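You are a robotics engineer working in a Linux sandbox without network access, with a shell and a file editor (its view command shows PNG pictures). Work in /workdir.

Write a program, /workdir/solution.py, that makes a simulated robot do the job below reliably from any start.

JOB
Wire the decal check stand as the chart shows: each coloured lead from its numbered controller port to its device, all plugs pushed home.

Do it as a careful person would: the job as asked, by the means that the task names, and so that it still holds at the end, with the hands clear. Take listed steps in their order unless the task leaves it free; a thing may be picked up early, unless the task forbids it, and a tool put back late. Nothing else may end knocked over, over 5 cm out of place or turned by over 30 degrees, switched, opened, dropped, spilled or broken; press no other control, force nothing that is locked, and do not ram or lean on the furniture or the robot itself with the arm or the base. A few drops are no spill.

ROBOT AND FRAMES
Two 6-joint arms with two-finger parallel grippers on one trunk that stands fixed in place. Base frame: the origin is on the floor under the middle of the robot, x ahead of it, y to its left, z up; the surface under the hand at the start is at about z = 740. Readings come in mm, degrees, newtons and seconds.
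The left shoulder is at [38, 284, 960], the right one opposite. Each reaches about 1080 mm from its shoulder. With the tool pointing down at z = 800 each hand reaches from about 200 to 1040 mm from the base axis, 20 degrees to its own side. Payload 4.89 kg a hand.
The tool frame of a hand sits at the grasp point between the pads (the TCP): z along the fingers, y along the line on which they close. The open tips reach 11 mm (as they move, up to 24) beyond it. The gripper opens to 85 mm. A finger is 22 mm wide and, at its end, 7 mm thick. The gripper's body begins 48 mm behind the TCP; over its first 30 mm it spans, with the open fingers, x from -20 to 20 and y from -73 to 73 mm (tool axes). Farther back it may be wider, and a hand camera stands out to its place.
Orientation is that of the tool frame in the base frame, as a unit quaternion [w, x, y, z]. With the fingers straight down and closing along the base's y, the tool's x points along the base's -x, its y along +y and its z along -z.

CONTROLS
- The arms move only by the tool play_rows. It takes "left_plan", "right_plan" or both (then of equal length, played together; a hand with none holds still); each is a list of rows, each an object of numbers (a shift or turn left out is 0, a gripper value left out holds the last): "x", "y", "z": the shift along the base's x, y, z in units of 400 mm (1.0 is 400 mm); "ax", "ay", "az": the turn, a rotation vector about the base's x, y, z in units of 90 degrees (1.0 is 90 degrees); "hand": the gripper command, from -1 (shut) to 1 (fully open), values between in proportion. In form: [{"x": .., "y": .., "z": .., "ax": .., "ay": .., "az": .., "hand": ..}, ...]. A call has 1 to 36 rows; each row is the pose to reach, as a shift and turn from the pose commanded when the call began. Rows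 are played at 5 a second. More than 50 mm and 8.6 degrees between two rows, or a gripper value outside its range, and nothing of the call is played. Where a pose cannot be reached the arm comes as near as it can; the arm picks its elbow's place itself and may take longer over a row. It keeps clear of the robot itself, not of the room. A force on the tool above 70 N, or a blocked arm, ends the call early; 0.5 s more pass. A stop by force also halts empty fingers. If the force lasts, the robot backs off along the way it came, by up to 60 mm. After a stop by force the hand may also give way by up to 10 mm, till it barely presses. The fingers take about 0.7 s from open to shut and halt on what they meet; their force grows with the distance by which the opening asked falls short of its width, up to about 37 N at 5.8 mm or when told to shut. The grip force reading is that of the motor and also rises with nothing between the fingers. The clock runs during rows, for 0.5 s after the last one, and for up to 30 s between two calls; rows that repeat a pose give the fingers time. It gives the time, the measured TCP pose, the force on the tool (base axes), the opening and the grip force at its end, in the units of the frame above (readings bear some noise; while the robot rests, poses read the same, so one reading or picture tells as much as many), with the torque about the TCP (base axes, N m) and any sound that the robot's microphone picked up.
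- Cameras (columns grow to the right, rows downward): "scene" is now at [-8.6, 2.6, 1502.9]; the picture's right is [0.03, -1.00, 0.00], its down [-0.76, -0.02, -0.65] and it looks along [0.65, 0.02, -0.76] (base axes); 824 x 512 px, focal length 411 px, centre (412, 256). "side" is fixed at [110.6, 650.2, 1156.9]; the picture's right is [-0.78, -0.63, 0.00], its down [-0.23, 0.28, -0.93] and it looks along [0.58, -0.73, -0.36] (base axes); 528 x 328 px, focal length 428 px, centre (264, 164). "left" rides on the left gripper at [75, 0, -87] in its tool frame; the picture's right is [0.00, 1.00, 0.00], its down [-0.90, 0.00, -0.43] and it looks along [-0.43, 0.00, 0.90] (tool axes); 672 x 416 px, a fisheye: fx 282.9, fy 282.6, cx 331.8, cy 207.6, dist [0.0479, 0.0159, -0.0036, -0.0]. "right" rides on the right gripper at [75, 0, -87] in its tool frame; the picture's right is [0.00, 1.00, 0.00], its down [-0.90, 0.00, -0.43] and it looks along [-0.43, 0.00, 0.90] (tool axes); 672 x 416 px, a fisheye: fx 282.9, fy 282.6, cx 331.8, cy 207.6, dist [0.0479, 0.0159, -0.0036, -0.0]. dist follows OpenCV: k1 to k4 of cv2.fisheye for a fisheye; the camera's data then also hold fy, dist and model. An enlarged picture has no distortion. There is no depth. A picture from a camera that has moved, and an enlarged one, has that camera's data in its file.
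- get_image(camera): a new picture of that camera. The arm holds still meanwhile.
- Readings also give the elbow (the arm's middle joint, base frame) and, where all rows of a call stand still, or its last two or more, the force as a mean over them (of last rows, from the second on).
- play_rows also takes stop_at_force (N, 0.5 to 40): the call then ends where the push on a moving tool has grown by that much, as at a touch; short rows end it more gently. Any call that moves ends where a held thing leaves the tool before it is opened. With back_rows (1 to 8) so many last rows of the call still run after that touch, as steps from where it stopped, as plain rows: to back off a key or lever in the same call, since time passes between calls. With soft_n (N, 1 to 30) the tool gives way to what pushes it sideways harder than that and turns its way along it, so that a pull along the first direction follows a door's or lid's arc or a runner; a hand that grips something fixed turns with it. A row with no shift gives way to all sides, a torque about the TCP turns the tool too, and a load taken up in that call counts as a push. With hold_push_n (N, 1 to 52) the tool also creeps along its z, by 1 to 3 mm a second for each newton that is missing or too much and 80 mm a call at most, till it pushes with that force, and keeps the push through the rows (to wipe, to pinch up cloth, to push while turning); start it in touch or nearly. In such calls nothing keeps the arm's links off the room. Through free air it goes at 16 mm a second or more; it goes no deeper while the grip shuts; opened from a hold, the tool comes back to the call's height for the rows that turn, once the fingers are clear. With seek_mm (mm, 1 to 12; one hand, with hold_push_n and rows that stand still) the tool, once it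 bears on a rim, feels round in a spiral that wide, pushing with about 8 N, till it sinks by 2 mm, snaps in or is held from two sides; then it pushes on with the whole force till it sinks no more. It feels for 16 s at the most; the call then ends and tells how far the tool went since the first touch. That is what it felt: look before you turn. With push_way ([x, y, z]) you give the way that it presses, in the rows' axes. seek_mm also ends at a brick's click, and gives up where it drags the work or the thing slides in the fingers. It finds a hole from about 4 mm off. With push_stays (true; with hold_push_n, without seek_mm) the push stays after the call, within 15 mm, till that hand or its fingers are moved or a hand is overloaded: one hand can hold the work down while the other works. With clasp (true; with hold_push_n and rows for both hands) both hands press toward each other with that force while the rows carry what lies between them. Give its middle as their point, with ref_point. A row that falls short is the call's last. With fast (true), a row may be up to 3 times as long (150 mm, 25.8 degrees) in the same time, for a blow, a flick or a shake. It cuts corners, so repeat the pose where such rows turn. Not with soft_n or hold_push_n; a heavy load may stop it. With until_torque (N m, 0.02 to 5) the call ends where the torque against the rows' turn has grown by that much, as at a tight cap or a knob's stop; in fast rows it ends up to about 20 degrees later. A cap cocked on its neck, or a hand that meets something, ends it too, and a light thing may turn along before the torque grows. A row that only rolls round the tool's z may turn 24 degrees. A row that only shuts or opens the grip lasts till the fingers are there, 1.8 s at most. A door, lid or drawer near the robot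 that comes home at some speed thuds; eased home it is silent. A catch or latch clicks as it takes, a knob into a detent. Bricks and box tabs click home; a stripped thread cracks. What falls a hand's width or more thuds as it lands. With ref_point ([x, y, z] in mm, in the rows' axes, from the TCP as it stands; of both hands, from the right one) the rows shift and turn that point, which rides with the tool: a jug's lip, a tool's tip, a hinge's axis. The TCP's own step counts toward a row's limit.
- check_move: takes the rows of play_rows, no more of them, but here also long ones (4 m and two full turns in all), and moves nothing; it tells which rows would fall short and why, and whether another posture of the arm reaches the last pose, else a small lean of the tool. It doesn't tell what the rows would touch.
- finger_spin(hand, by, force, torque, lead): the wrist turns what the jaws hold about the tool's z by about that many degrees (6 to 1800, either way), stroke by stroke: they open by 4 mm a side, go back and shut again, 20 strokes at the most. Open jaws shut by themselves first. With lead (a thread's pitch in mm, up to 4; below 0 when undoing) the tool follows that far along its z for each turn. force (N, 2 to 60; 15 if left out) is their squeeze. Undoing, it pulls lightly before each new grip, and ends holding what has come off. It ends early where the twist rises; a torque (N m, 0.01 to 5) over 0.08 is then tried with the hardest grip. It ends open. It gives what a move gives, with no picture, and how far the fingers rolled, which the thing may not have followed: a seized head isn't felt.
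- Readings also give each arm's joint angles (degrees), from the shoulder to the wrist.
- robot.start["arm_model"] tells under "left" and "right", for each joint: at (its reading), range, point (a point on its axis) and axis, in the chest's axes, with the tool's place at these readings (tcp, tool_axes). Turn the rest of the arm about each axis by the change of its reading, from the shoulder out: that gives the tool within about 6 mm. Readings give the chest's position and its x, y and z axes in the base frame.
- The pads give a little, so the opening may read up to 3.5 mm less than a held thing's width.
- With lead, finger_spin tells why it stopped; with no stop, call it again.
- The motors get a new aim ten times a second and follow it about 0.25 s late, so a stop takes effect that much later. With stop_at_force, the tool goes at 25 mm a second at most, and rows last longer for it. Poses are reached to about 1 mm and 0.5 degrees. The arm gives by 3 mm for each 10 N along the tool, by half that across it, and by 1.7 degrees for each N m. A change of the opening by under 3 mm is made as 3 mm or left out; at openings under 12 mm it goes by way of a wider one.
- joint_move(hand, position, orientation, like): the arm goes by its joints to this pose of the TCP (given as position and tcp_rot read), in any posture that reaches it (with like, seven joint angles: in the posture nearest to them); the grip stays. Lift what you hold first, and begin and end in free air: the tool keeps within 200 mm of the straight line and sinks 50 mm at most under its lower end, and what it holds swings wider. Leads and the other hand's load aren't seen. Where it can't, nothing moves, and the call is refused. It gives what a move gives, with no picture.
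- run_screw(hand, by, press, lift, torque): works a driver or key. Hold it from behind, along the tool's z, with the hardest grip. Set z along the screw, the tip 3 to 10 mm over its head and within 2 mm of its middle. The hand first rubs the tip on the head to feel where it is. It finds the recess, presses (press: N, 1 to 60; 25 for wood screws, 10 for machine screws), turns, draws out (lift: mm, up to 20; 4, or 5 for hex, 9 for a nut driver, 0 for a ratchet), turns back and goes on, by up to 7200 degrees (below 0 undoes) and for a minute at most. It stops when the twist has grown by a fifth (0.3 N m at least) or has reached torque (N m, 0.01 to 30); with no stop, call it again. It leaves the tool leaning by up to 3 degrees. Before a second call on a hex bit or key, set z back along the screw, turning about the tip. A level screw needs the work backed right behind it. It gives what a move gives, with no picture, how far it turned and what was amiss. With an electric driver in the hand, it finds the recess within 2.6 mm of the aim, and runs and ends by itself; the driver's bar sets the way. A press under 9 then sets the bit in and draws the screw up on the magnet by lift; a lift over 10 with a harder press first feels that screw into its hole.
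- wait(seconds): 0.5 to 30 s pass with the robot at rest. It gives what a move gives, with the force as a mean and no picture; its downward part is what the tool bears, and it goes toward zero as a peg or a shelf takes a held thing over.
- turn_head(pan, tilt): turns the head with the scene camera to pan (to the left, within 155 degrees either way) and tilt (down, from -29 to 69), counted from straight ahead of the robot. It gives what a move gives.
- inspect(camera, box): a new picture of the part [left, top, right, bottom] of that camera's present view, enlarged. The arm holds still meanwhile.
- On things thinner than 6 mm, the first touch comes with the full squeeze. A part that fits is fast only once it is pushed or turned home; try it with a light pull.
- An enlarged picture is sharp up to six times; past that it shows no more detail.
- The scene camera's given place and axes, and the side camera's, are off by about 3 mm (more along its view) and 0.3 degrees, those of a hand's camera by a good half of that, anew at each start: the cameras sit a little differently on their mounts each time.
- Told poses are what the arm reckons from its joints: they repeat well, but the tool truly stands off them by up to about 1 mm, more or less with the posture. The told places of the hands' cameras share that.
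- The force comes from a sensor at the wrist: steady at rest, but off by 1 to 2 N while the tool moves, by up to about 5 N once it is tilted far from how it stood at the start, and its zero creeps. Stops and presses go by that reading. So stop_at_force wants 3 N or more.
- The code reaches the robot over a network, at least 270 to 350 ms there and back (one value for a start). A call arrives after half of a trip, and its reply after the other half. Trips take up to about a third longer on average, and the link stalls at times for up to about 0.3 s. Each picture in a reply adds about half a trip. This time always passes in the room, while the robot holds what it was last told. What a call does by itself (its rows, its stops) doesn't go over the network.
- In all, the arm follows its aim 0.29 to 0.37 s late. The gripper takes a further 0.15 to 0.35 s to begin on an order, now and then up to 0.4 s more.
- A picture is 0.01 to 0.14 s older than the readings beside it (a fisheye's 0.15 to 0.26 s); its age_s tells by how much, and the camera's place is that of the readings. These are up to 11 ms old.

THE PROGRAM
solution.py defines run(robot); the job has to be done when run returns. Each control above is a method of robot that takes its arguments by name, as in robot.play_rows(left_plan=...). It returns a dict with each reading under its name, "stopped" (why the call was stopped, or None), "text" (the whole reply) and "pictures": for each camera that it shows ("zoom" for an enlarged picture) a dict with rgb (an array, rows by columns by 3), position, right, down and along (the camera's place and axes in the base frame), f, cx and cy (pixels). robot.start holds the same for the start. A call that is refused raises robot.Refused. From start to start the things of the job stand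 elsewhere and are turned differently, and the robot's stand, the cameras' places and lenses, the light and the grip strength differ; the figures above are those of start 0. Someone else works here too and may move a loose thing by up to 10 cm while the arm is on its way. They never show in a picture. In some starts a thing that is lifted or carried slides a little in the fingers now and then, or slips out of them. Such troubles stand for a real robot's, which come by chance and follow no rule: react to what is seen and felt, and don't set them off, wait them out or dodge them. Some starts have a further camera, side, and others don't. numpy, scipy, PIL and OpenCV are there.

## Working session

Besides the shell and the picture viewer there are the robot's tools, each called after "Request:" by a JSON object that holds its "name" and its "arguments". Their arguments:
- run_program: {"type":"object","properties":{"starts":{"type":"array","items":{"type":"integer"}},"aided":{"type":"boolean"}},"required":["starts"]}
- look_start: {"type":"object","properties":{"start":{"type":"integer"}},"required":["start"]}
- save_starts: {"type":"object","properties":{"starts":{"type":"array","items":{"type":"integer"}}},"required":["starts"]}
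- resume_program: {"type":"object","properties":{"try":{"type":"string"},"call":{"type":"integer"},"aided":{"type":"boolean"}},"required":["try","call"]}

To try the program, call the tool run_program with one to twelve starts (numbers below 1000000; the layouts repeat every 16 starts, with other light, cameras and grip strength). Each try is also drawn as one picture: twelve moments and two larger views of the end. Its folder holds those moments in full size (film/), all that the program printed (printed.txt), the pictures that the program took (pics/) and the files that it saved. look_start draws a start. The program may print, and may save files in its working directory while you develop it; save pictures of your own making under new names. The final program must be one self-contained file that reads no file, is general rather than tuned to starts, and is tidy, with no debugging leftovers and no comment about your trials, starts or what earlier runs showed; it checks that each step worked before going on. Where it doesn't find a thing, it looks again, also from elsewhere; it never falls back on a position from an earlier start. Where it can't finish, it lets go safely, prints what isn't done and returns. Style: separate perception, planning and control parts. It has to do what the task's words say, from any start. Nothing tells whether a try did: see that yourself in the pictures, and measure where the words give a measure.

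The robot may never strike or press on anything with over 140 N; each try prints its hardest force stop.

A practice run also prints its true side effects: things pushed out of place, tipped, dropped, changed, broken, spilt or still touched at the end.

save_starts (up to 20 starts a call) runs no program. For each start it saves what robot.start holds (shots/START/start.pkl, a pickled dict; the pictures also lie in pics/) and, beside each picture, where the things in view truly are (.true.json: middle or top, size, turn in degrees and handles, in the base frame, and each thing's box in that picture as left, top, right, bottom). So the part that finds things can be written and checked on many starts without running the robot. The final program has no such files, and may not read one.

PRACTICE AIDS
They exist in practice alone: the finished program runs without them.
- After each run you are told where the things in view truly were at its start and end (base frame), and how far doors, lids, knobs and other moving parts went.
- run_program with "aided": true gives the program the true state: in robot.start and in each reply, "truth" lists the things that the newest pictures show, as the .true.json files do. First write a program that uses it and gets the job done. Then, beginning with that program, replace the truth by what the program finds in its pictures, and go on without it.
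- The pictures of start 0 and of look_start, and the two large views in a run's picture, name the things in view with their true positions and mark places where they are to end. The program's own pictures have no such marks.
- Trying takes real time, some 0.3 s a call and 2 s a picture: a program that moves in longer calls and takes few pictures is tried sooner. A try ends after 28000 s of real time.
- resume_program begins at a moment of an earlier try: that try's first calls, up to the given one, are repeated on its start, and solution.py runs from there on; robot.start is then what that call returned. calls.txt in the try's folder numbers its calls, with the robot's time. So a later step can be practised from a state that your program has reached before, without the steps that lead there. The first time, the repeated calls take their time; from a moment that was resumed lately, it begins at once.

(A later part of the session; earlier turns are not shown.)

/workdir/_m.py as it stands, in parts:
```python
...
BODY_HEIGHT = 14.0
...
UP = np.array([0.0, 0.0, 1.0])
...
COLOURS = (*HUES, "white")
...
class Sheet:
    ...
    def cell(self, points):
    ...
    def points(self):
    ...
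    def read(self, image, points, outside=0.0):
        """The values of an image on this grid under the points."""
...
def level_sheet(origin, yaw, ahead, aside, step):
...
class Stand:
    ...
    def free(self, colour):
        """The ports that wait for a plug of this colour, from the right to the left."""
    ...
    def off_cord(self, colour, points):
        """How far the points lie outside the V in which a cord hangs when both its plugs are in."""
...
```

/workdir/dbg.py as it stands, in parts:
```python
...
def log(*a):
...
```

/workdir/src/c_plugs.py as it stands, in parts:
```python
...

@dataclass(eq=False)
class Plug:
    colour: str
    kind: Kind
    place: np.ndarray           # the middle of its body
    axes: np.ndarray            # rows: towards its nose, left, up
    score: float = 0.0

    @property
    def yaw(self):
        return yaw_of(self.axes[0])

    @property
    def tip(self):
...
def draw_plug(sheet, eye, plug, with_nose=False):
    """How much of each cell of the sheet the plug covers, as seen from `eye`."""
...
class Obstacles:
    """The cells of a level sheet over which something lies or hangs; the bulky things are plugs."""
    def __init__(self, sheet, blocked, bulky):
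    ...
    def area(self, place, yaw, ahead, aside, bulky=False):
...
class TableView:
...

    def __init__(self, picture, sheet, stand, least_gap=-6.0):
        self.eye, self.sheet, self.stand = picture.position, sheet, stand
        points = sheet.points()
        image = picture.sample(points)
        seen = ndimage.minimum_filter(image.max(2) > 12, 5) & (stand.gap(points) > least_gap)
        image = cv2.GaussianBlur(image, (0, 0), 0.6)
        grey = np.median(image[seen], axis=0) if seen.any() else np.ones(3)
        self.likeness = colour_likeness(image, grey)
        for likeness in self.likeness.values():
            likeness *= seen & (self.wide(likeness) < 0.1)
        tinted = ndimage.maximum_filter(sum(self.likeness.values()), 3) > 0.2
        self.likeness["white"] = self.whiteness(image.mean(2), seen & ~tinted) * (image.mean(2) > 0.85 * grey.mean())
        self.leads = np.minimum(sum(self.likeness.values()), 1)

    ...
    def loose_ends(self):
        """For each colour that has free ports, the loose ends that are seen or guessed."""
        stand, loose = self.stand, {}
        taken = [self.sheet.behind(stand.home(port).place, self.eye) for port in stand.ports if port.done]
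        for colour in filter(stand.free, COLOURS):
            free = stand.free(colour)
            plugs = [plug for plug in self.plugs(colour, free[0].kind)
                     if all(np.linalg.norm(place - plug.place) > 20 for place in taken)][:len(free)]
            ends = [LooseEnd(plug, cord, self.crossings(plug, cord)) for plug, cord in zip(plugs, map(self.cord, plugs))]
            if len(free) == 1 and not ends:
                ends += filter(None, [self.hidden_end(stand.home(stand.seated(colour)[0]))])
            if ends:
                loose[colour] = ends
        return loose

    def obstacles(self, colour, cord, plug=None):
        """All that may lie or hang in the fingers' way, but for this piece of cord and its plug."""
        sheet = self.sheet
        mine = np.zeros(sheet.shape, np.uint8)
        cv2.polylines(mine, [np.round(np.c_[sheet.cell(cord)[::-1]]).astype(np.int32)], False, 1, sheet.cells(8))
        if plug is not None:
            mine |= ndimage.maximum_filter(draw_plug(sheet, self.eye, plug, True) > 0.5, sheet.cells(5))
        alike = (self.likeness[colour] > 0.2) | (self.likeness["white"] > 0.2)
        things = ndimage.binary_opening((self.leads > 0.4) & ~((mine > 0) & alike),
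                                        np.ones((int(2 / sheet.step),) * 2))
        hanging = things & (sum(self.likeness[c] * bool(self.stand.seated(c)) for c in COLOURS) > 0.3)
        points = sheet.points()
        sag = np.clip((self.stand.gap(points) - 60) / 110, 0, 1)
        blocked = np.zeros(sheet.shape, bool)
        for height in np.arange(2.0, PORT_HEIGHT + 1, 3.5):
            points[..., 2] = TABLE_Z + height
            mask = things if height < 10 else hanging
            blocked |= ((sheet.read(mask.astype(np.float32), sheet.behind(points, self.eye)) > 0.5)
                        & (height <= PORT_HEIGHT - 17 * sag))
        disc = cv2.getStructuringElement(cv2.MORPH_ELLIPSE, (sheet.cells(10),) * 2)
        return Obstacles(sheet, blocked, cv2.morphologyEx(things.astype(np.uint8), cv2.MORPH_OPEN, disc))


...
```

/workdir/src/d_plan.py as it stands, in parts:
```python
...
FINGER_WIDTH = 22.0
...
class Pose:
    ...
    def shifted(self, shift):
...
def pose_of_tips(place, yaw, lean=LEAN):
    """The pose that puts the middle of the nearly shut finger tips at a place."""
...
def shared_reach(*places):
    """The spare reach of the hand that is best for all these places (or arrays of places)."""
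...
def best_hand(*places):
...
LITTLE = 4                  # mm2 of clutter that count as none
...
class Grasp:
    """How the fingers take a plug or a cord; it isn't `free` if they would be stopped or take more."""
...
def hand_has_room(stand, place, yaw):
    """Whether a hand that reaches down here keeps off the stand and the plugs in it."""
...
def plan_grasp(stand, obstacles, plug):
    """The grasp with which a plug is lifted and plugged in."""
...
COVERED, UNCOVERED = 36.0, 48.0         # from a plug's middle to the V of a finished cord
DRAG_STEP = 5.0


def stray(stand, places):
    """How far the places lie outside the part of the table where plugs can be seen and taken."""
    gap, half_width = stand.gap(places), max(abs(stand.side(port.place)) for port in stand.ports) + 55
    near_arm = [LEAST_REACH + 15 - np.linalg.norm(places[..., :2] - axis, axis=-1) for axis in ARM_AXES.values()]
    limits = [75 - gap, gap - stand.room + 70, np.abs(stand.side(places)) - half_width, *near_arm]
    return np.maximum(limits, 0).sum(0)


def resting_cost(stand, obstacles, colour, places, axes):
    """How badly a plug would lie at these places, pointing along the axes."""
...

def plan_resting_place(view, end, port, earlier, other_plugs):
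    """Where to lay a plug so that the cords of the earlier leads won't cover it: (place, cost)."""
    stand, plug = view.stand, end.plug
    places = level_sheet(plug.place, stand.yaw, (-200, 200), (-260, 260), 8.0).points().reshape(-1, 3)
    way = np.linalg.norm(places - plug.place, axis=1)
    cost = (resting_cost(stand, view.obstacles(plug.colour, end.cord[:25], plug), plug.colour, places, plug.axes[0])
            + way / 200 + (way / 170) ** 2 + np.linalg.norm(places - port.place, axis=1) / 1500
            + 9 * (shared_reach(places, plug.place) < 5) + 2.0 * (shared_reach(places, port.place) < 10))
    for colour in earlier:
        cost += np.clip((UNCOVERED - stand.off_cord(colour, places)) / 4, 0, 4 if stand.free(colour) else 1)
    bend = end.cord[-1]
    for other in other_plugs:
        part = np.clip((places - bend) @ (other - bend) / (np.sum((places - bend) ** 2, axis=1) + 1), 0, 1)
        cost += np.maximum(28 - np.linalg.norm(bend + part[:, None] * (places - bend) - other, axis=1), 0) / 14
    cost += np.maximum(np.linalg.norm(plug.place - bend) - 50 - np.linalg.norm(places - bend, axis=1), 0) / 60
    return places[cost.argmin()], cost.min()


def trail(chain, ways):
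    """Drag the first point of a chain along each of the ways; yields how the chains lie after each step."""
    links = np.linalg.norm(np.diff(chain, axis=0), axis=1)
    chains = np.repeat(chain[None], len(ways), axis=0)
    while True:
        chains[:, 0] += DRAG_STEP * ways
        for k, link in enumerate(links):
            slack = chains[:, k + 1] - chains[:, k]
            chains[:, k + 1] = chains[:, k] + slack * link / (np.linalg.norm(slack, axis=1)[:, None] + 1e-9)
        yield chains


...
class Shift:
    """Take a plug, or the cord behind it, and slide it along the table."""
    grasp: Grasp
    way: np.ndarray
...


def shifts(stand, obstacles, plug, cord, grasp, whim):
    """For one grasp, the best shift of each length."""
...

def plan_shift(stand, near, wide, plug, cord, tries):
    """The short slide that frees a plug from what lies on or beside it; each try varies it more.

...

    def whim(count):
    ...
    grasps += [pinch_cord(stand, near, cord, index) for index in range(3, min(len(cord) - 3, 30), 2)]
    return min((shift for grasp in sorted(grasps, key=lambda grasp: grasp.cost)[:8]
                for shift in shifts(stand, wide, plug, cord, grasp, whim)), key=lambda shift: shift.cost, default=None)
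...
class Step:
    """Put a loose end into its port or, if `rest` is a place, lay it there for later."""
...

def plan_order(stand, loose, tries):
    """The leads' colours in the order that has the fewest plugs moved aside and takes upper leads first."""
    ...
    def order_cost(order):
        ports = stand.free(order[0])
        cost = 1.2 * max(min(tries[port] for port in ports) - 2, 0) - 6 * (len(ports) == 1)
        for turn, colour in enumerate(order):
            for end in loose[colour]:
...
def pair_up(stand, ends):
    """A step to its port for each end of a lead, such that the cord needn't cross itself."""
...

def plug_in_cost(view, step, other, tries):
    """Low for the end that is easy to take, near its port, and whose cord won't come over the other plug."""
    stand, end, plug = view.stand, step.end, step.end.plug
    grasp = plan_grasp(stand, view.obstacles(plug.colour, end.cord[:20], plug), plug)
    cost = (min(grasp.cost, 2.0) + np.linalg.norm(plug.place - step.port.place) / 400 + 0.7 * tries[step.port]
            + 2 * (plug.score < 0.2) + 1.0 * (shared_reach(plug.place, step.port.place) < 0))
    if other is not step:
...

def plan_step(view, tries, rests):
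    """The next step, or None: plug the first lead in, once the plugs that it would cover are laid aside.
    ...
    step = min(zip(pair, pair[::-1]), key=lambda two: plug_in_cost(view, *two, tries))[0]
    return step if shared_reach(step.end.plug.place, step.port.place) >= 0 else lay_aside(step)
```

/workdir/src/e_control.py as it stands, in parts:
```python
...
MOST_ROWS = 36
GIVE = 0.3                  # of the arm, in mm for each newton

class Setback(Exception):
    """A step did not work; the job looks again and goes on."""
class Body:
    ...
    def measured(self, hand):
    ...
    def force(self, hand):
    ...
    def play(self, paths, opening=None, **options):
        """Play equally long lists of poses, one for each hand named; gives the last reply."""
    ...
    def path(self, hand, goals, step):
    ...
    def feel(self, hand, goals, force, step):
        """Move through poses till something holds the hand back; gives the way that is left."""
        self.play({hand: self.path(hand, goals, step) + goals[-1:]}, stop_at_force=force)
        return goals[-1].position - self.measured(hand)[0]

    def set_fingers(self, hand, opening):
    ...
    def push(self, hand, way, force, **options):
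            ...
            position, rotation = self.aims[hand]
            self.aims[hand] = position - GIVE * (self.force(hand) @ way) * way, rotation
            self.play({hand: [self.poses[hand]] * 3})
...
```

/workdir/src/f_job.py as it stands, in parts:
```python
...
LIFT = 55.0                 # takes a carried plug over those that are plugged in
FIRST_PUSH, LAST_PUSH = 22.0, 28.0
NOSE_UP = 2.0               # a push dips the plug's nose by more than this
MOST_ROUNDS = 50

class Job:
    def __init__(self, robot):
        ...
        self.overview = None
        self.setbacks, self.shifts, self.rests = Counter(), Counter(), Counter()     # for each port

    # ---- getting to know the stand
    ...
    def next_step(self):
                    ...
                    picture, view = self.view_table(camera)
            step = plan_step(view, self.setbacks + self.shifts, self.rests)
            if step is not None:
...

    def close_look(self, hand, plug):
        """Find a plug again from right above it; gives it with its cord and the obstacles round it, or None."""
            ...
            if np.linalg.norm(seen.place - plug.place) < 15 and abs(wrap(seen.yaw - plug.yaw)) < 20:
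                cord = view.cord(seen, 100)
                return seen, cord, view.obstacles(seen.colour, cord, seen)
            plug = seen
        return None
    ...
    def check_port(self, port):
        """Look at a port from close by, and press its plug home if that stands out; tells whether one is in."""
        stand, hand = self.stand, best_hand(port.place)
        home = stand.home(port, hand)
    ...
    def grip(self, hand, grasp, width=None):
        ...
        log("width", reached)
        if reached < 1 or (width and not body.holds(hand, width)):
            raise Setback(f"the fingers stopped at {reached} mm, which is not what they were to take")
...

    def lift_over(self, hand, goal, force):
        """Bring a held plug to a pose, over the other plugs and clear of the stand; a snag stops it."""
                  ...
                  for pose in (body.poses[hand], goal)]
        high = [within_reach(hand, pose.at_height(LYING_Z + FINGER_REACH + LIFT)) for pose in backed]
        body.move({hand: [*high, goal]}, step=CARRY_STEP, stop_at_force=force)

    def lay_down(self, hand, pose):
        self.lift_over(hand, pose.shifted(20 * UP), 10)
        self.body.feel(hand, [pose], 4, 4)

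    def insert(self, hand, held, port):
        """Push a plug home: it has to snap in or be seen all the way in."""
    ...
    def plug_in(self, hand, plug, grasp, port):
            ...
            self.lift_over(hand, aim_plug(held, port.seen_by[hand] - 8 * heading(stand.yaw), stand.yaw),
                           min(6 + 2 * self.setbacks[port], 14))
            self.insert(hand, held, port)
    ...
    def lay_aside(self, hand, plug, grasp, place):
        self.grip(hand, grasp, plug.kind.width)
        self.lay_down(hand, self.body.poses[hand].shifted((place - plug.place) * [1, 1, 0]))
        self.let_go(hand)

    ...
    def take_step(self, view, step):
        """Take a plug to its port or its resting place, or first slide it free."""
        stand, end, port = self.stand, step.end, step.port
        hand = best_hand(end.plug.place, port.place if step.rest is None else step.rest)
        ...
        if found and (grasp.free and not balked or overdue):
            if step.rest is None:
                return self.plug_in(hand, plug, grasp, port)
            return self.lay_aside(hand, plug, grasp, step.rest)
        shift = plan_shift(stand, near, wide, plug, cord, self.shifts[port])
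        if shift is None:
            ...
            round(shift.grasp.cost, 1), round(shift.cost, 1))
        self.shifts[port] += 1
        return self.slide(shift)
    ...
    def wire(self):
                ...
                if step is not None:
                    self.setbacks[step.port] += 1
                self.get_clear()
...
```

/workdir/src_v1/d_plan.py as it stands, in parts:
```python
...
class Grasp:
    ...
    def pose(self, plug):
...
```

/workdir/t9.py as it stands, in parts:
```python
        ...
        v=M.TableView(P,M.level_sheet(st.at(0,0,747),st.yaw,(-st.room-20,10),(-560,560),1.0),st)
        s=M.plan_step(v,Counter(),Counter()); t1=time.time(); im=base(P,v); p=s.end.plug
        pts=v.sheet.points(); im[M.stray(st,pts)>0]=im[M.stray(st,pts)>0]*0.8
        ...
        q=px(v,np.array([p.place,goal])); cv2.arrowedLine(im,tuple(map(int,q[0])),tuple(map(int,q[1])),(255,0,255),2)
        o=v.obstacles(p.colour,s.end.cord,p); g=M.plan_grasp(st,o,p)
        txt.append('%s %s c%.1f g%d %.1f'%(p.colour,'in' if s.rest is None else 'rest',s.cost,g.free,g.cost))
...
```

View /workdir/v/a.png

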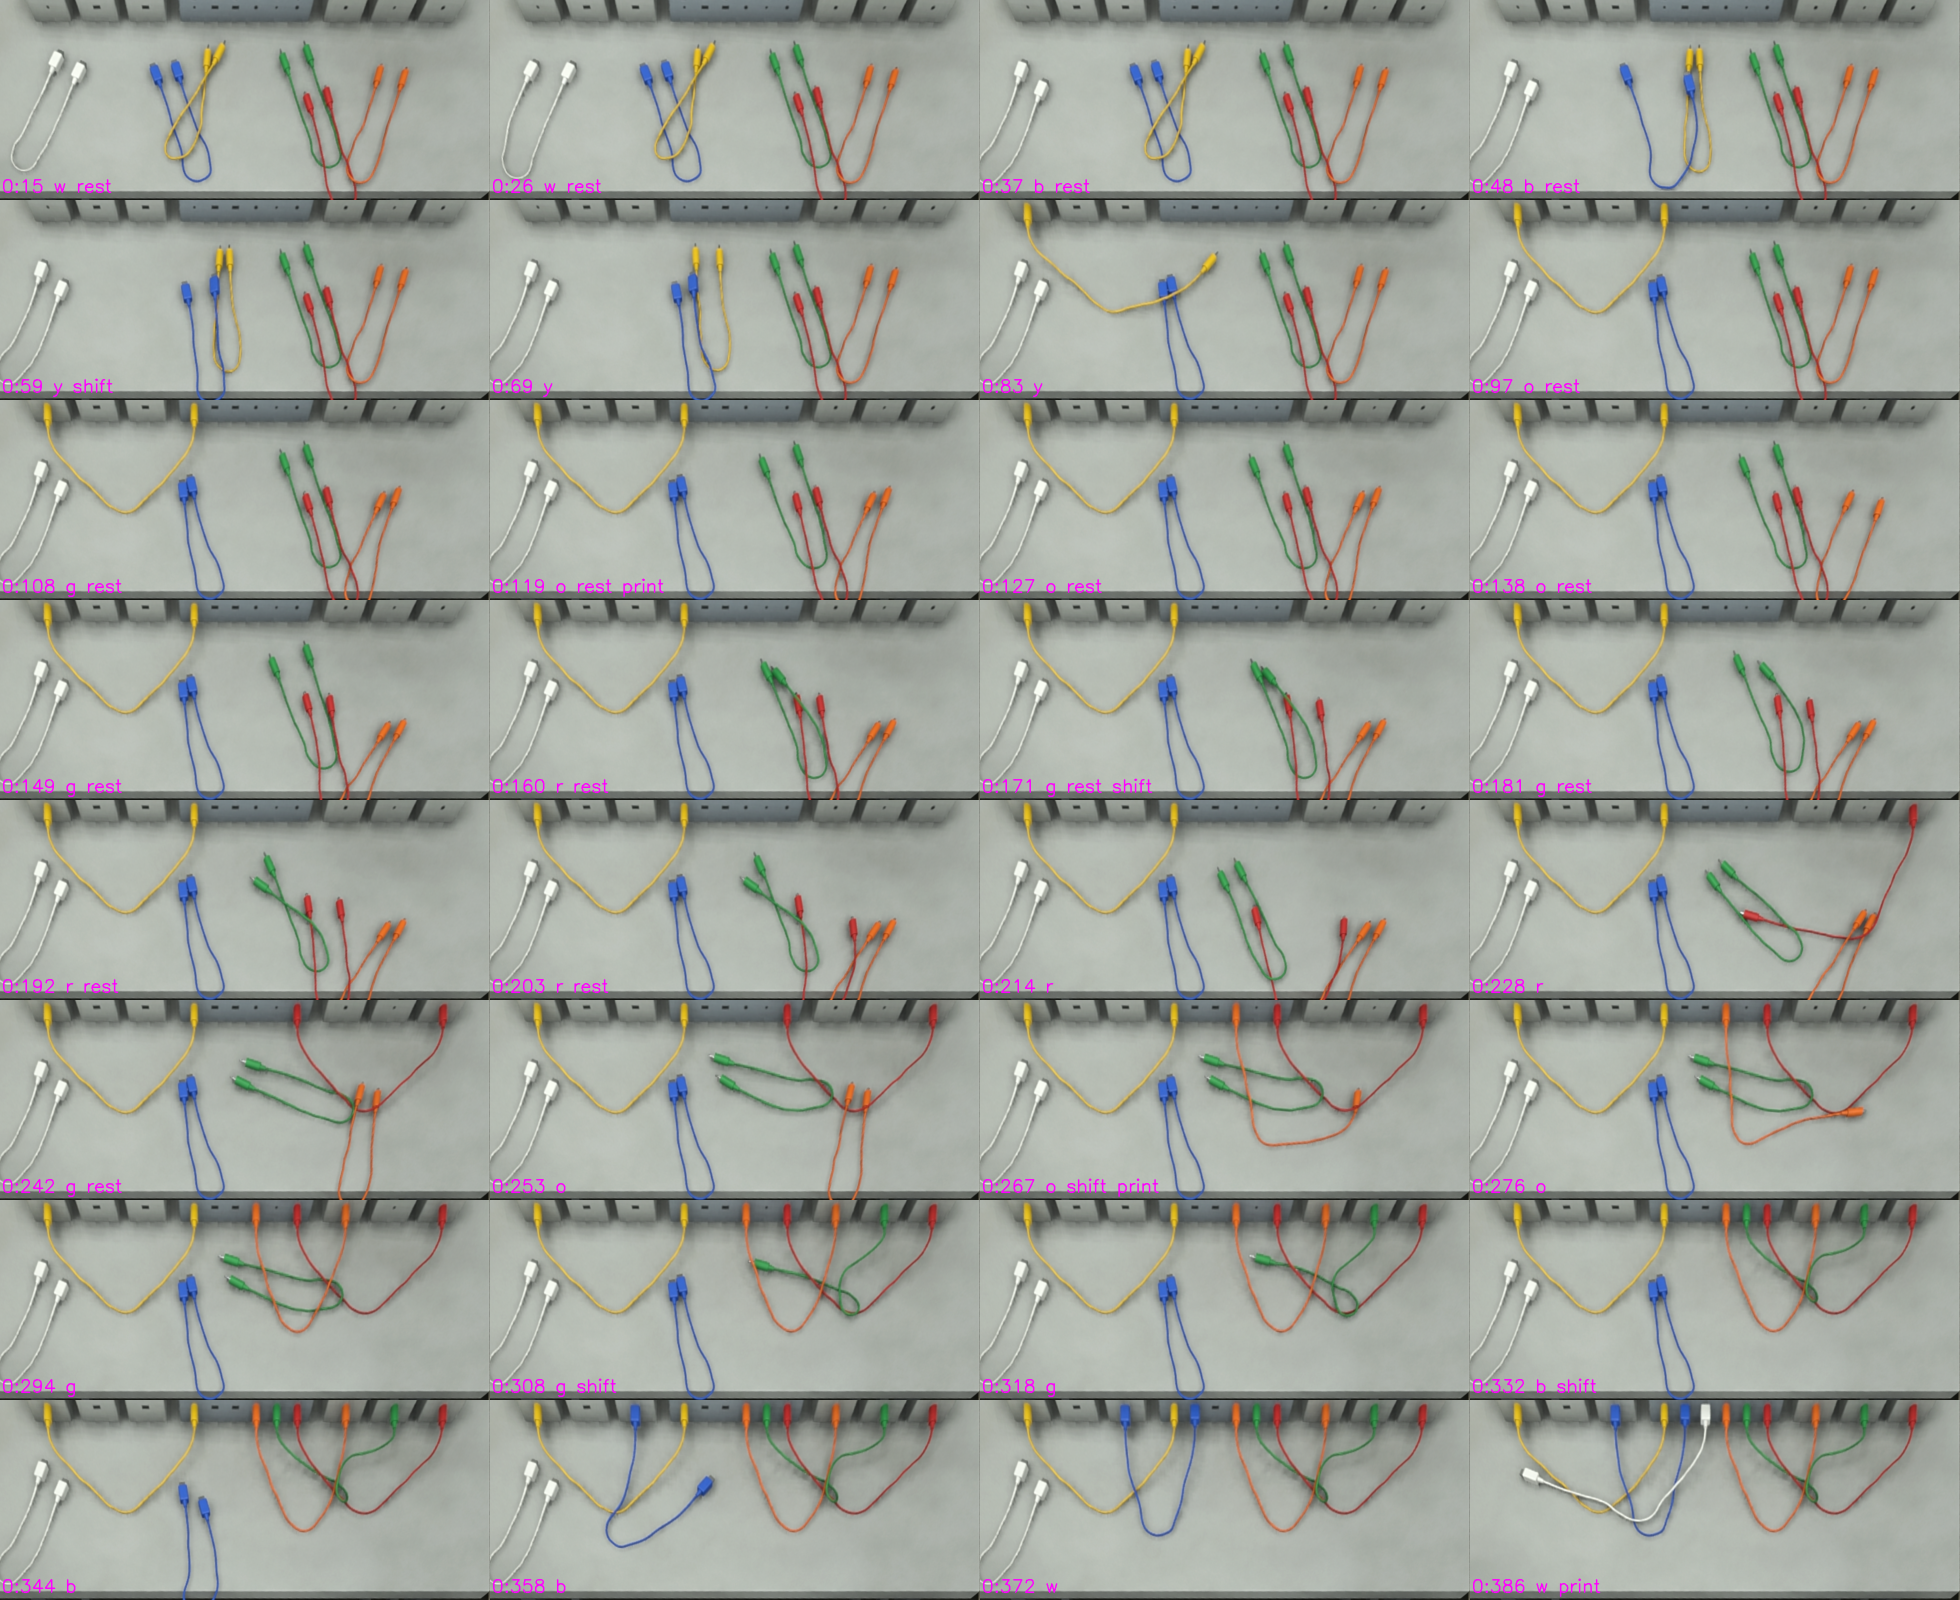

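```bash
cd /workdir; awk '$1>=84 && $1<=95' runs/011_start2/log.txt | cut -c1-150; for s in 13 9; do grep STEP runs/011_start$s/log.txt | awk '{printf "%s%s%s ",$1,substr($4,1,1),(/REST/?"R":"")}'; echo; done
```

```text
84 t244   . 2 ([853.8, -190.1, 787.1], [-0.2, -0.3, 0.3], 13.9)
85 t262   . 10 ([861.9, -191.1, 788.1], [-5.9, 8.2, 3.5], 13.6) the right tool went since the first touch: [3.3, -0.9, 0.5]
86 t264   . 3 ([861.9, -190.8, 788.1], [-3.1, 9.1, 2.7], 13.6)
87 t264 held [ 0.5  0.2 -0. ] 0.21 -1.0
87 t264 push False -3.3 0
88 t266   . 2 ([862.0, -190.2, 788.5], [-2.3, 10.0, 2.4], 13.6)
89 t269   . 10 ([867.4, -190.1, 787.9], [-26.9, 8.1, 5.8], 13.6) heard: snap
90 t271   . 3 ([866.9, -190.1, 787.5], [-1.9, 9.7, 1.4], 13.6)
91 t271 held [ 0.  -0.5  0. ] 0.19 3.0
91 t271 push True 1.2 -1
92 t275   . 4 ([866.9, -190.1, 787.6], [0.3, 0.3, -0.1], 23.6)
93 t278   . 5 ([867.7, -194.6, 831.8], [-0.1, -0.3, 0.3], 23.6)
93 t278 caught [-0.1 -0.3  0.3]
94 t280   . 4 ([867.0, -196.6, 801.8], [0.2, -0.1, 0.5], 23.6)
95 t282   . 4 ([867.0, -196.7, 801.7], [0.3, 0.3, 0.0], 33.7)
15gR 26oR 37oR 48r 62r 76g 90g 104yR 115b 129b 143o 157o 171w 185w 199y 211y 223y 232y 242y 250y 258y 270y 284y 
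15oR 26rR 37g 51g 65yR 76b 90b 104w 118w 130w 144y 158y 172rR 183o 197o 211r 219r 227r 237r 251r 
```

```bash
cd /workdir; python3 hv.py 011_start13:15,104,115,129,143,171,185,199,211,223,232,242,258,270,284 011_start9:15,172,183,197,211,219,227,237,251
```

```text
(no output)
```

View /workdir/v/a.png

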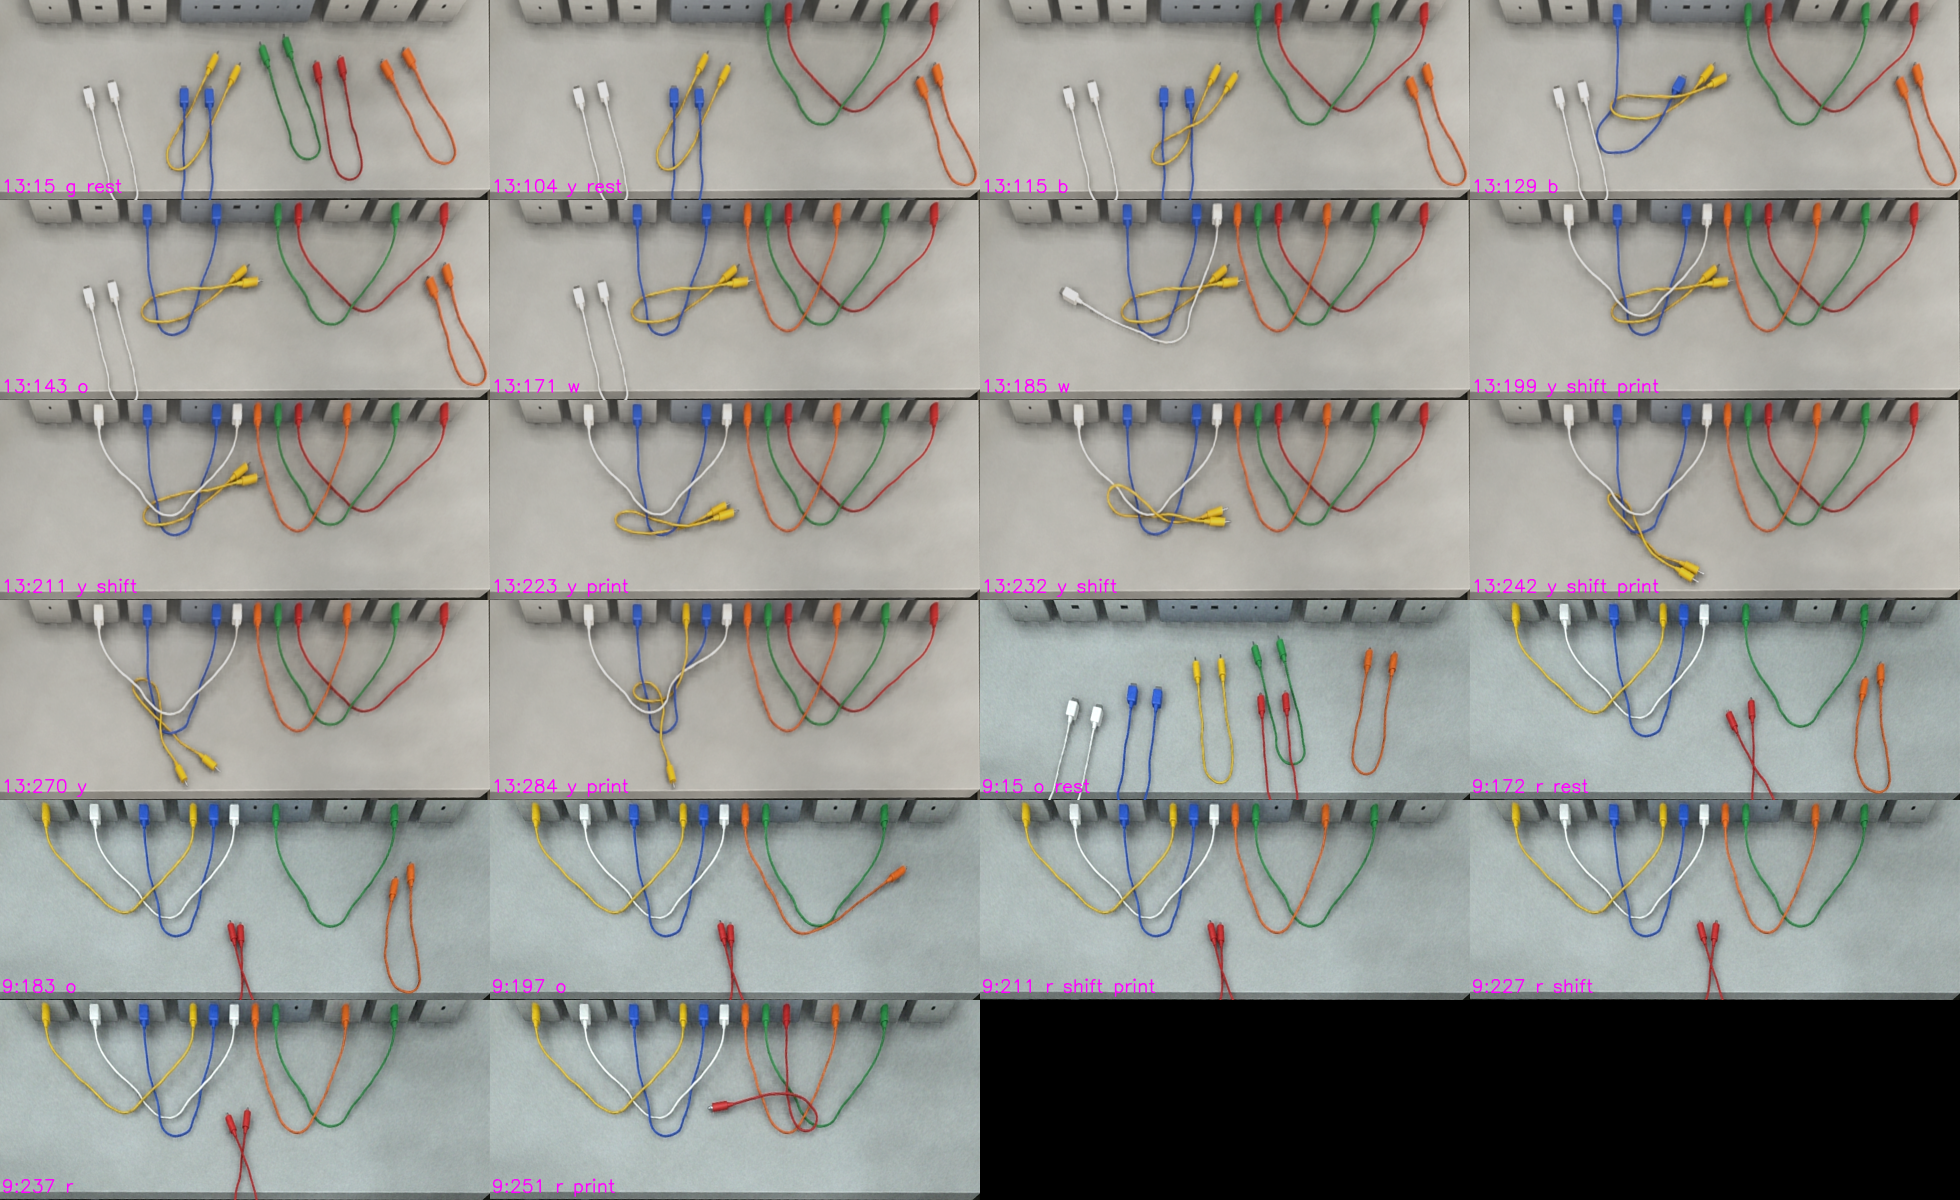

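```bash
cd /workdir; python3 - <<'E'
def sub(p,*pairs):
    s=open(p).read()
    for a,b in pairs:
        assert s.count(a)==1,(p,a,s.count(a))
        s=s.replace(a,b)
    open(p,'w').write(s)
open('/workdir/ed.py','w').write('''def sub(p,*pairs):
    p='/workdir/src/'+p; s=open(p).read()
    for a,b in pairs:
        if isinstance(a,tuple):
            assert s.count(a[0])==1,(p,a[0],s.count(a[0]))
            i=s.index(a[0]); s=s[:i]+b+s[s.index(a[1],i):]
        else:
            assert s.count(a)==1,(p,a,s.count(a))
            s=s.replace(a,b)
    open(p,'w').write(s)
''')
E
python3 - <<'E'
import sys; sys.path.insert(0,'/workdir')
from ed import sub
sub('c_plugs.py',
('''    def __init__(self, picture, sheet, stand, least_gap=-6.0):
        self.eye, self.sheet, self.stand = picture.position, sheet, stand
''','''    def __init__(self, picture, sheet, stand, least_gap=-6.0):
        self.eye, self.sheet, self.stand = picture.position, sheet, stand
        self.known = []         # the loose plugs, whose grey noses can't be told by their colour
'''),
('''            if ends:
                loose[colour] = ends
''','''            if ends:
                loose[colour] = ends
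                self.known += plugs
'''),
('''    def obstacles(self, colour, cord, plug=None):
        """All that may lie or hang in the fingers' way, but for this piece of cord and its plug."""
        sheet = self.sheet
        mine = np.zeros(sheet.shape, np.uint8)
        cv2.polylines(mine, [np.round(np.c_[sheet.cell(cord)[::-1]]).astype(np.int32)], False, 1, sheet.cells(8))
        if plug is not None:
            mine |= ndimage.maximum_filter(draw_plug(sheet, self.eye, plug, True) > 0.5, sheet.cells(5))
        alike = (self.likeness[colour] > 0.2) | (self.likeness["white"] > 0.2)
        things = ndimage.binary_opening((self.leads > 0.4) & ~((mine > 0) & alike),
                                        np.ones((int(2 / sheet.step),) * 2))
''','''    def lines(self, lines, width):
        image = np.zeros(self.sheet.shape, np.uint8)
        cells = [np.round(np.c_[self.sheet.cell(line)[::-1]]).astype(np.int32) for line in lines]
        return cv2.polylines(image, cells, False, 1, self.sheet.cells(width)) > 0

    def obstacles(self, plug, cord):
        """All that may lie or hang in the fingers' way, but for this plug and piece of cord."""
        sheet = self.sheet
        mine = self.lines([cord], 8) | ndimage.maximum_filter(draw_plug(sheet, self.eye, plug, True) > 0.5, sheet.cells(5))
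        alike = (self.likeness[plug.colour] > 0.2) | (self.likeness["white"] > 0.2)
        things = ndimage.binary_opening((self.leads > 0.4) & ~(mine & alike), np.ones((int(2 / sheet.step),) * 2))
        noses = self.lines([[other.place, other.tip - 2 * other.axes[0]] for other in self.known if other.score > 0.25], 4)
'''),
('''        return Obstacles(sheet, blocked, cv2.morphologyEx(things.astype(np.uint8), cv2.MORPH_OPEN, disc))
''','''        bulky = (cv2.morphologyEx(things.astype(np.uint8), cv2.MORPH_OPEN, disc) > 0) | (noses & ~mine)
        return Obstacles(sheet, blocked | bulky, bulky)
'''),
('''        noses = self.lines([[other.place, other.tip - 2 * other.axes[0]] for other in self.known if other.score > 0.25], 4)
''','''        noses = self.lines([[other.place, other.tip - 2 * other.axes[0]] for other in self.known
                            if other.score > 0.25 and np.linalg.norm(other.place - plug.place) > 9], 4)
'''))
sub('d_plan.py',
('gap - stand.room + 70','gap - stand.room + 90'),
('view.obstacles(plug.colour, end.cord[:25], plug)','view.obstacles(plug, end.cord[:25])'),
('view.obstacles(plug.colour, end.cord[:20], plug)','view.obstacles(plug, end.cord[:20])'),
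(('def plan_resting_place','def trail'),'''def plan_resting_place(view, end, port, earlier):
    """Where to lay a plug so that the cords of the earlier leads won't cover it: (place, cost)."""
    stand, plug, bend = view.stand, end.plug, end.cord[-1]
    places = level_sheet(plug.place, stand.yaw, (-200, 200), (-320, 320), 8.0).points().reshape(-1, 3)
    way = np.linalg.norm(places - plug.place, axis=1)
    home = stand.home(port).place
    cost = (resting_cost(stand, view.obstacles(plug, end.cord[:25]), plug.colour, places, plug.axes[0])
            + way / 200 + (way / 170) ** 2 + np.linalg.norm(places - home, axis=1) / 1500
            + np.maximum(np.linalg.norm(plug.place - bend) - 30 - np.linalg.norm(places - bend, axis=1), 0) / 60
            + 50 * (shared_reach(places, plug.place) < 0) + (0.8 if earlier else 20) * (shared_reach(places, home) < 8))
    for colour in earlier:
        cost += np.clip((UNCOVERED - stand.off_cord(colour, places)) / 4, 0, 4 if stand.free(colour) else 1)
    for other in (other.place for other in view.known if other is not plug):
        part = np.clip((places - bend) @ (other - bend) / (np.sum((places - bend) ** 2, axis=1) + 1), 0, 1)
        cost += np.maximum(28 - np.linalg.norm(bend + part[:, None] * (places - bend) - other, axis=1), 0) / 14
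        cost += np.maximum(48 - np.linalg.norm(places - other, axis=1), 0) / 25
    return places[cost.argmin()], cost.min()


'''),
('''    """Take a plug, or the cord behind it, and slide it along the table."""''','''    """Slide a plug along the table: by itself, by the cord behind it or with the shut fingers."""'''),
('''def plan_shift(''','''def nudges(stand, obstacles, plug, yaw, whim):
    """Pushes at a plug's nose that take it out from beside another plug."""
    if obstacles.area(plug.place, plug.yaw, (-12, 12), (-24, 24), bulky=True) <= LITTLE:
        return
    way = -NUDGE * plug.axes[0]
    for aside in (-3, 3):
        place = plug.tip + [FINGER_WIDTH / 2 + 4, aside, 1.5 - BODY_HEIGHT / 2] @ plug.axes
        clutter = obstacles.area(place, plug.yaw, (-NUDGE, FINGER_WIDTH / 2 + 2), (-8, 8))
        if hand_has_room(stand, place, yaw):
            cost = 2.2 + clutter / 80 + stray(stand, plug.place + way) / 25 + whim(1)[0]
            yield Shift(Grasp(pose_of_tips(place, yaw), 0.0), way, cost)


def plan_shift('''),
('DRAG_STEP = 5.0\n','DRAG_STEP = 5.0\nNUDGE = 48.0\n'),
(('    return min((shift for grasp in sorted(grasps','# -----'),'''    options = [shift for grasp in sorted(grasps, key=lambda grasp: grasp.cost)[:8]
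               for shift in shifts(stand, wide, plug, cord, grasp, whim)]
    return min([*options, *nudges(stand, near, plug, yaw, whim)], key=lambda shift: shift.cost, default=None)


'''),
('''def plan_order(stand, loose, tries):''','''@dataclass
class Record:
    """The order of the leads as last planned, and for each port what has been tried with its plug."""
    order: tuple = ()
    setbacks: Counter = field(default_factory=Counter)
    shifts: Counter = field(default_factory=Counter)
    rests: Counter = field(default_factory=Counter)

    def tries(self, port):
        return self.setbacks[port] + self.shifts[port] + max(self.rests[port] - 3, 0)


def plan_order(stand, loose, record):'''),
('''        cost = 1.2 * max(min(tries[port] for port in ports) - 2, 0) - 6 * (len(ports) == 1)
''','''        cost = (1.2 * max(min(map(record.tries, ports)) - 2, 0) - 6 * (len(ports) == 1)
                - 1.5 * (order == tuple(filter(loose.get, record.order))))
'''),
('def plug_in_cost(view, step, other, tries):','def plug_in_cost(view, step, other):'),
(''' / 400 + 0.7 * tries[step.port]
            + 2 * (plug.score < 0.2) + 1.0 * (shared_reach(plug.place, step.port.place) < 0))''',''' / 400
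            + 2 * (plug.score < 0.2) + 1.0 * (shared_reach(plug.place, stand.home(step.port).place) < 0))'''),
(('def plan_step(','    return step if shared_reach'),'''def plan_step(view, record):
    """The next step, or None: plug the first lead in, once the plugs that it would cover are laid aside."""
    stand, loose = view.stand, view.loose_ends()
    if not loose:
        return None
    order = record.order = plan_order(stand, loose, record)
    steps = {colour: pair_up(stand, ends) for colour, ends in loose.items()}
    log("order", *order)

    def lay_aside(step):
        earlier = set(COLOURS) - set(order[order.index(step.port.colour):]) if step.port.colour != order[0] else ()
        return Step(step.end, step.port, *plan_resting_place(view, step.end, step.port, earlier))

    covered = [lay_aside(step) for colour in order[1:] for step in steps[colour]
               if step.end.plug.score > 0.25 and record.rests[step.port] < 3
               and stand.off_cord(order[0], step.end.plug.place) < COVERED]
    covered = [step for step in covered if step.cost < 4 and stand.off_cord(order[0], step.rest) > COVERED]
    if covered:
        return min(covered, key=lambda step: step.cost)
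    pair = steps[order[0]]
    step, _ = min(zip(pair, pair[::-1]), key=lambda two: plug_in_cost(view, *two) + 0.7 * record.tries(two[0].port))
'''),
('return step if shared_reach(step.end.plug.place, step.port.place) >= 0','return step if shared_reach(step.end.plug.place, stand.home(step.port).place) >= 0'),
)
sub('e_control.py',
('''gives the way that is left."""
        self.play({hand: self.path(hand, goals, step) + goals[-1:]}, stop_at_force=force)
        return goals[-1].position - self.measured(hand)[0]
''','''gives the way that is left."""
        self.play({hand: self.path(hand, goals, step) + goals[-1:]}, stop_at_force=force)
        return goals[-1].position - self.poses[hand].position
'''),
('position - GIVE * (self.force(hand) @ way) * way, rotation','position - GIVE * self.force(hand), rotation'),
('GIVE = 0.3 ','GIVE = 0.32'))
sub('f_job.py',
('NOSE_UP = 2.0 ','NOSE_UP = 3.0 '),
('MOST_ROUNDS = 50','MOST_ROUNDS = 70'),
('        self.setbacks, self.shifts, self.rests = Counter(), Counter(), Counter()     # for each port\n','        self.record = Record()\n'),
('plan_step(view, self.setbacks + self.shifts, self.rests)','plan_step(view, self.record)'),
('def close_look(self, hand, plug):','def close_look(self, hand, plug, others):'),
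('''                cord = view.cord(seen, 100)
                return seen, cord, view.obstacles(seen.colour, cord, seen)
''','''                cord, view.known = view.cord(seen, 100), others
                return seen, cord, view.obstacles(seen, cord)
'''),
('stand, hand = self.stand, best_hand(port.place)','stand, hand = self.stand, best_hand(self.stand.home(port).place)'),
('if reached < 1 or (width and','if reached < min(grasp.opening, 1) or (width and'),
('def lift_over(self, hand, goal, force):','def lift_over(self, hand, goal, force, lift=LIFT):'),
('FINGER_REACH + LIFT))','FINGER_REACH + lift))'),
('''    def lay_down(self, hand, pose):
        self.lift_over(hand, pose.shifted(20 * UP), 10)
''','''    def lay_down(self, hand, pose, lift=LIFT):
        self.lift_over(hand, pose.shifted(18 * UP), 10, lift)
'''),
('min(6 + 2 * self.setbacks[port], 14)','min(6 + 2 * self.record.setbacks[port], 14)'),
('''        self.lay_down(hand, self.body.poses[hand].shifted((place - plug.place) * [1, 1, 0]))
''','''        way = (place - plug.place) * [1, 1, 0]
        self.lay_down(hand, self.body.poses[hand].shifted(way), min(np.linalg.norm(way) / 4 + 5, LIFT))
'''),
(('        stand, end, port = self.stand, step.end, step.port','            if step.rest is None:\n                return'),'''        stand, record, end, port = self.stand, self.record, step.end, step.port
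        setbacks, shifts_made = record.setbacks[port], record.shifts[port]
        hand = best_hand(end.plug.place, stand.home(port).place if step.rest is None else step.rest)
        wide = view.obstacles(end.plug, end.cord)
        record.rests[port] += step.rest is not None
        found = self.close_look(hand, end.plug, view.known) if end.plug.score else None
        if found is None and end.plug.score and setbacks <= shifts_made:
            raise Setback(f"the {port.colour} plug is not where it was")
        plug, cord, near = found or (end.plug, end.cord, wide)
        grasp = plan_grasp(stand, near, plug)
        log("grasp", grasp.free, round(grasp.cost, 2))
        balked, overdue = setbacks > shifts_made + 1, shifts_made > 2 * setbacks + 2
        if found and (grasp.free and not balked or overdue):
'''),
('plug, cord, self.shifts[port])','plug, cord, shifts_made)'),
('        self.shifts[port] += 1','        record.shifts[port] += 1'),
('self.setbacks[step.port] += 1','self.record.setbacks[step.port] += 1'),
)
sub('f_job.py',('''        self.lift_over(hand, pose.shifted(18 * UP), 10, lift)
''','''        self.lift_over(hand, pose.shifted(min(lift, 25) * UP), 10, lift)
'''))
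E
sed -i 's/M.plan_step(v,Counter(),Counter())/M.plan_step(v,M.Record())/; s/v.obstacles(p.colour,s.end.cord,p)/v.obstacles(p,s.end.cord)/' t9.py
python3 t9.py 011_start13:199,223,242 011_start9:211,172 011_start0:59,171,332 011_start4:182,251 011_start15:0 011_start11:0 && python3 mk.py
```

```text
011_start13 199 [ 835. -170.] 0.9 0.4 y | yellow in c0.0 g0 7.4 | shift 13 2.6 4.3
011_start13 223 [ 835. -170.] 0.9 0.4 y | yellow in c0.0 g1 0.5
011_start13 242 [ 835. -170.] 0.9 0.4 y | yellow in c0.0 g0 8.3 | shift 0 0.0 3.3
011_start9 211 [785. -21.] 0.9 0.4 r | red in c0.0 g0 8.6 | shift 0 1.0 1.7
011_start9 172 [785. -21.] 1.0 0.3 o r | red rest c0.9 g1 0.0
011_start0 59 [785. -70.] 2.3 0.3 y g o r b w | yellow in c0.0 g0 6.7 | shift 0 0.0 2.2
011_start0 171 [785. -70.] 2.1 0.4 o r g b w | green rest c0.6 g0 7.1 | shift 7 0.7 1.1
011_start0 332 [785. -70.] 1.2 0.4 b w | blue in c0.0 g0 9.5 | shift 5 0.5 1.0
011_start4 182 [884. -20.] 1.1 0.3 w y | white in c0.0 g1 0.0
011_start4 251 [884. -20.] 1.0 0.4 w y | white in c0.0 g0 7.9 | shift 3 0.6 0.9
011_start15 15 [ 585. -120.] 2.1 0.3 r g o b w y | orange rest c0.4 g1 0.0
011_start11 15 [ 835. -170.] 2.0 0.3 r g o b w y | green rest c1.0 g1 0.0
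```

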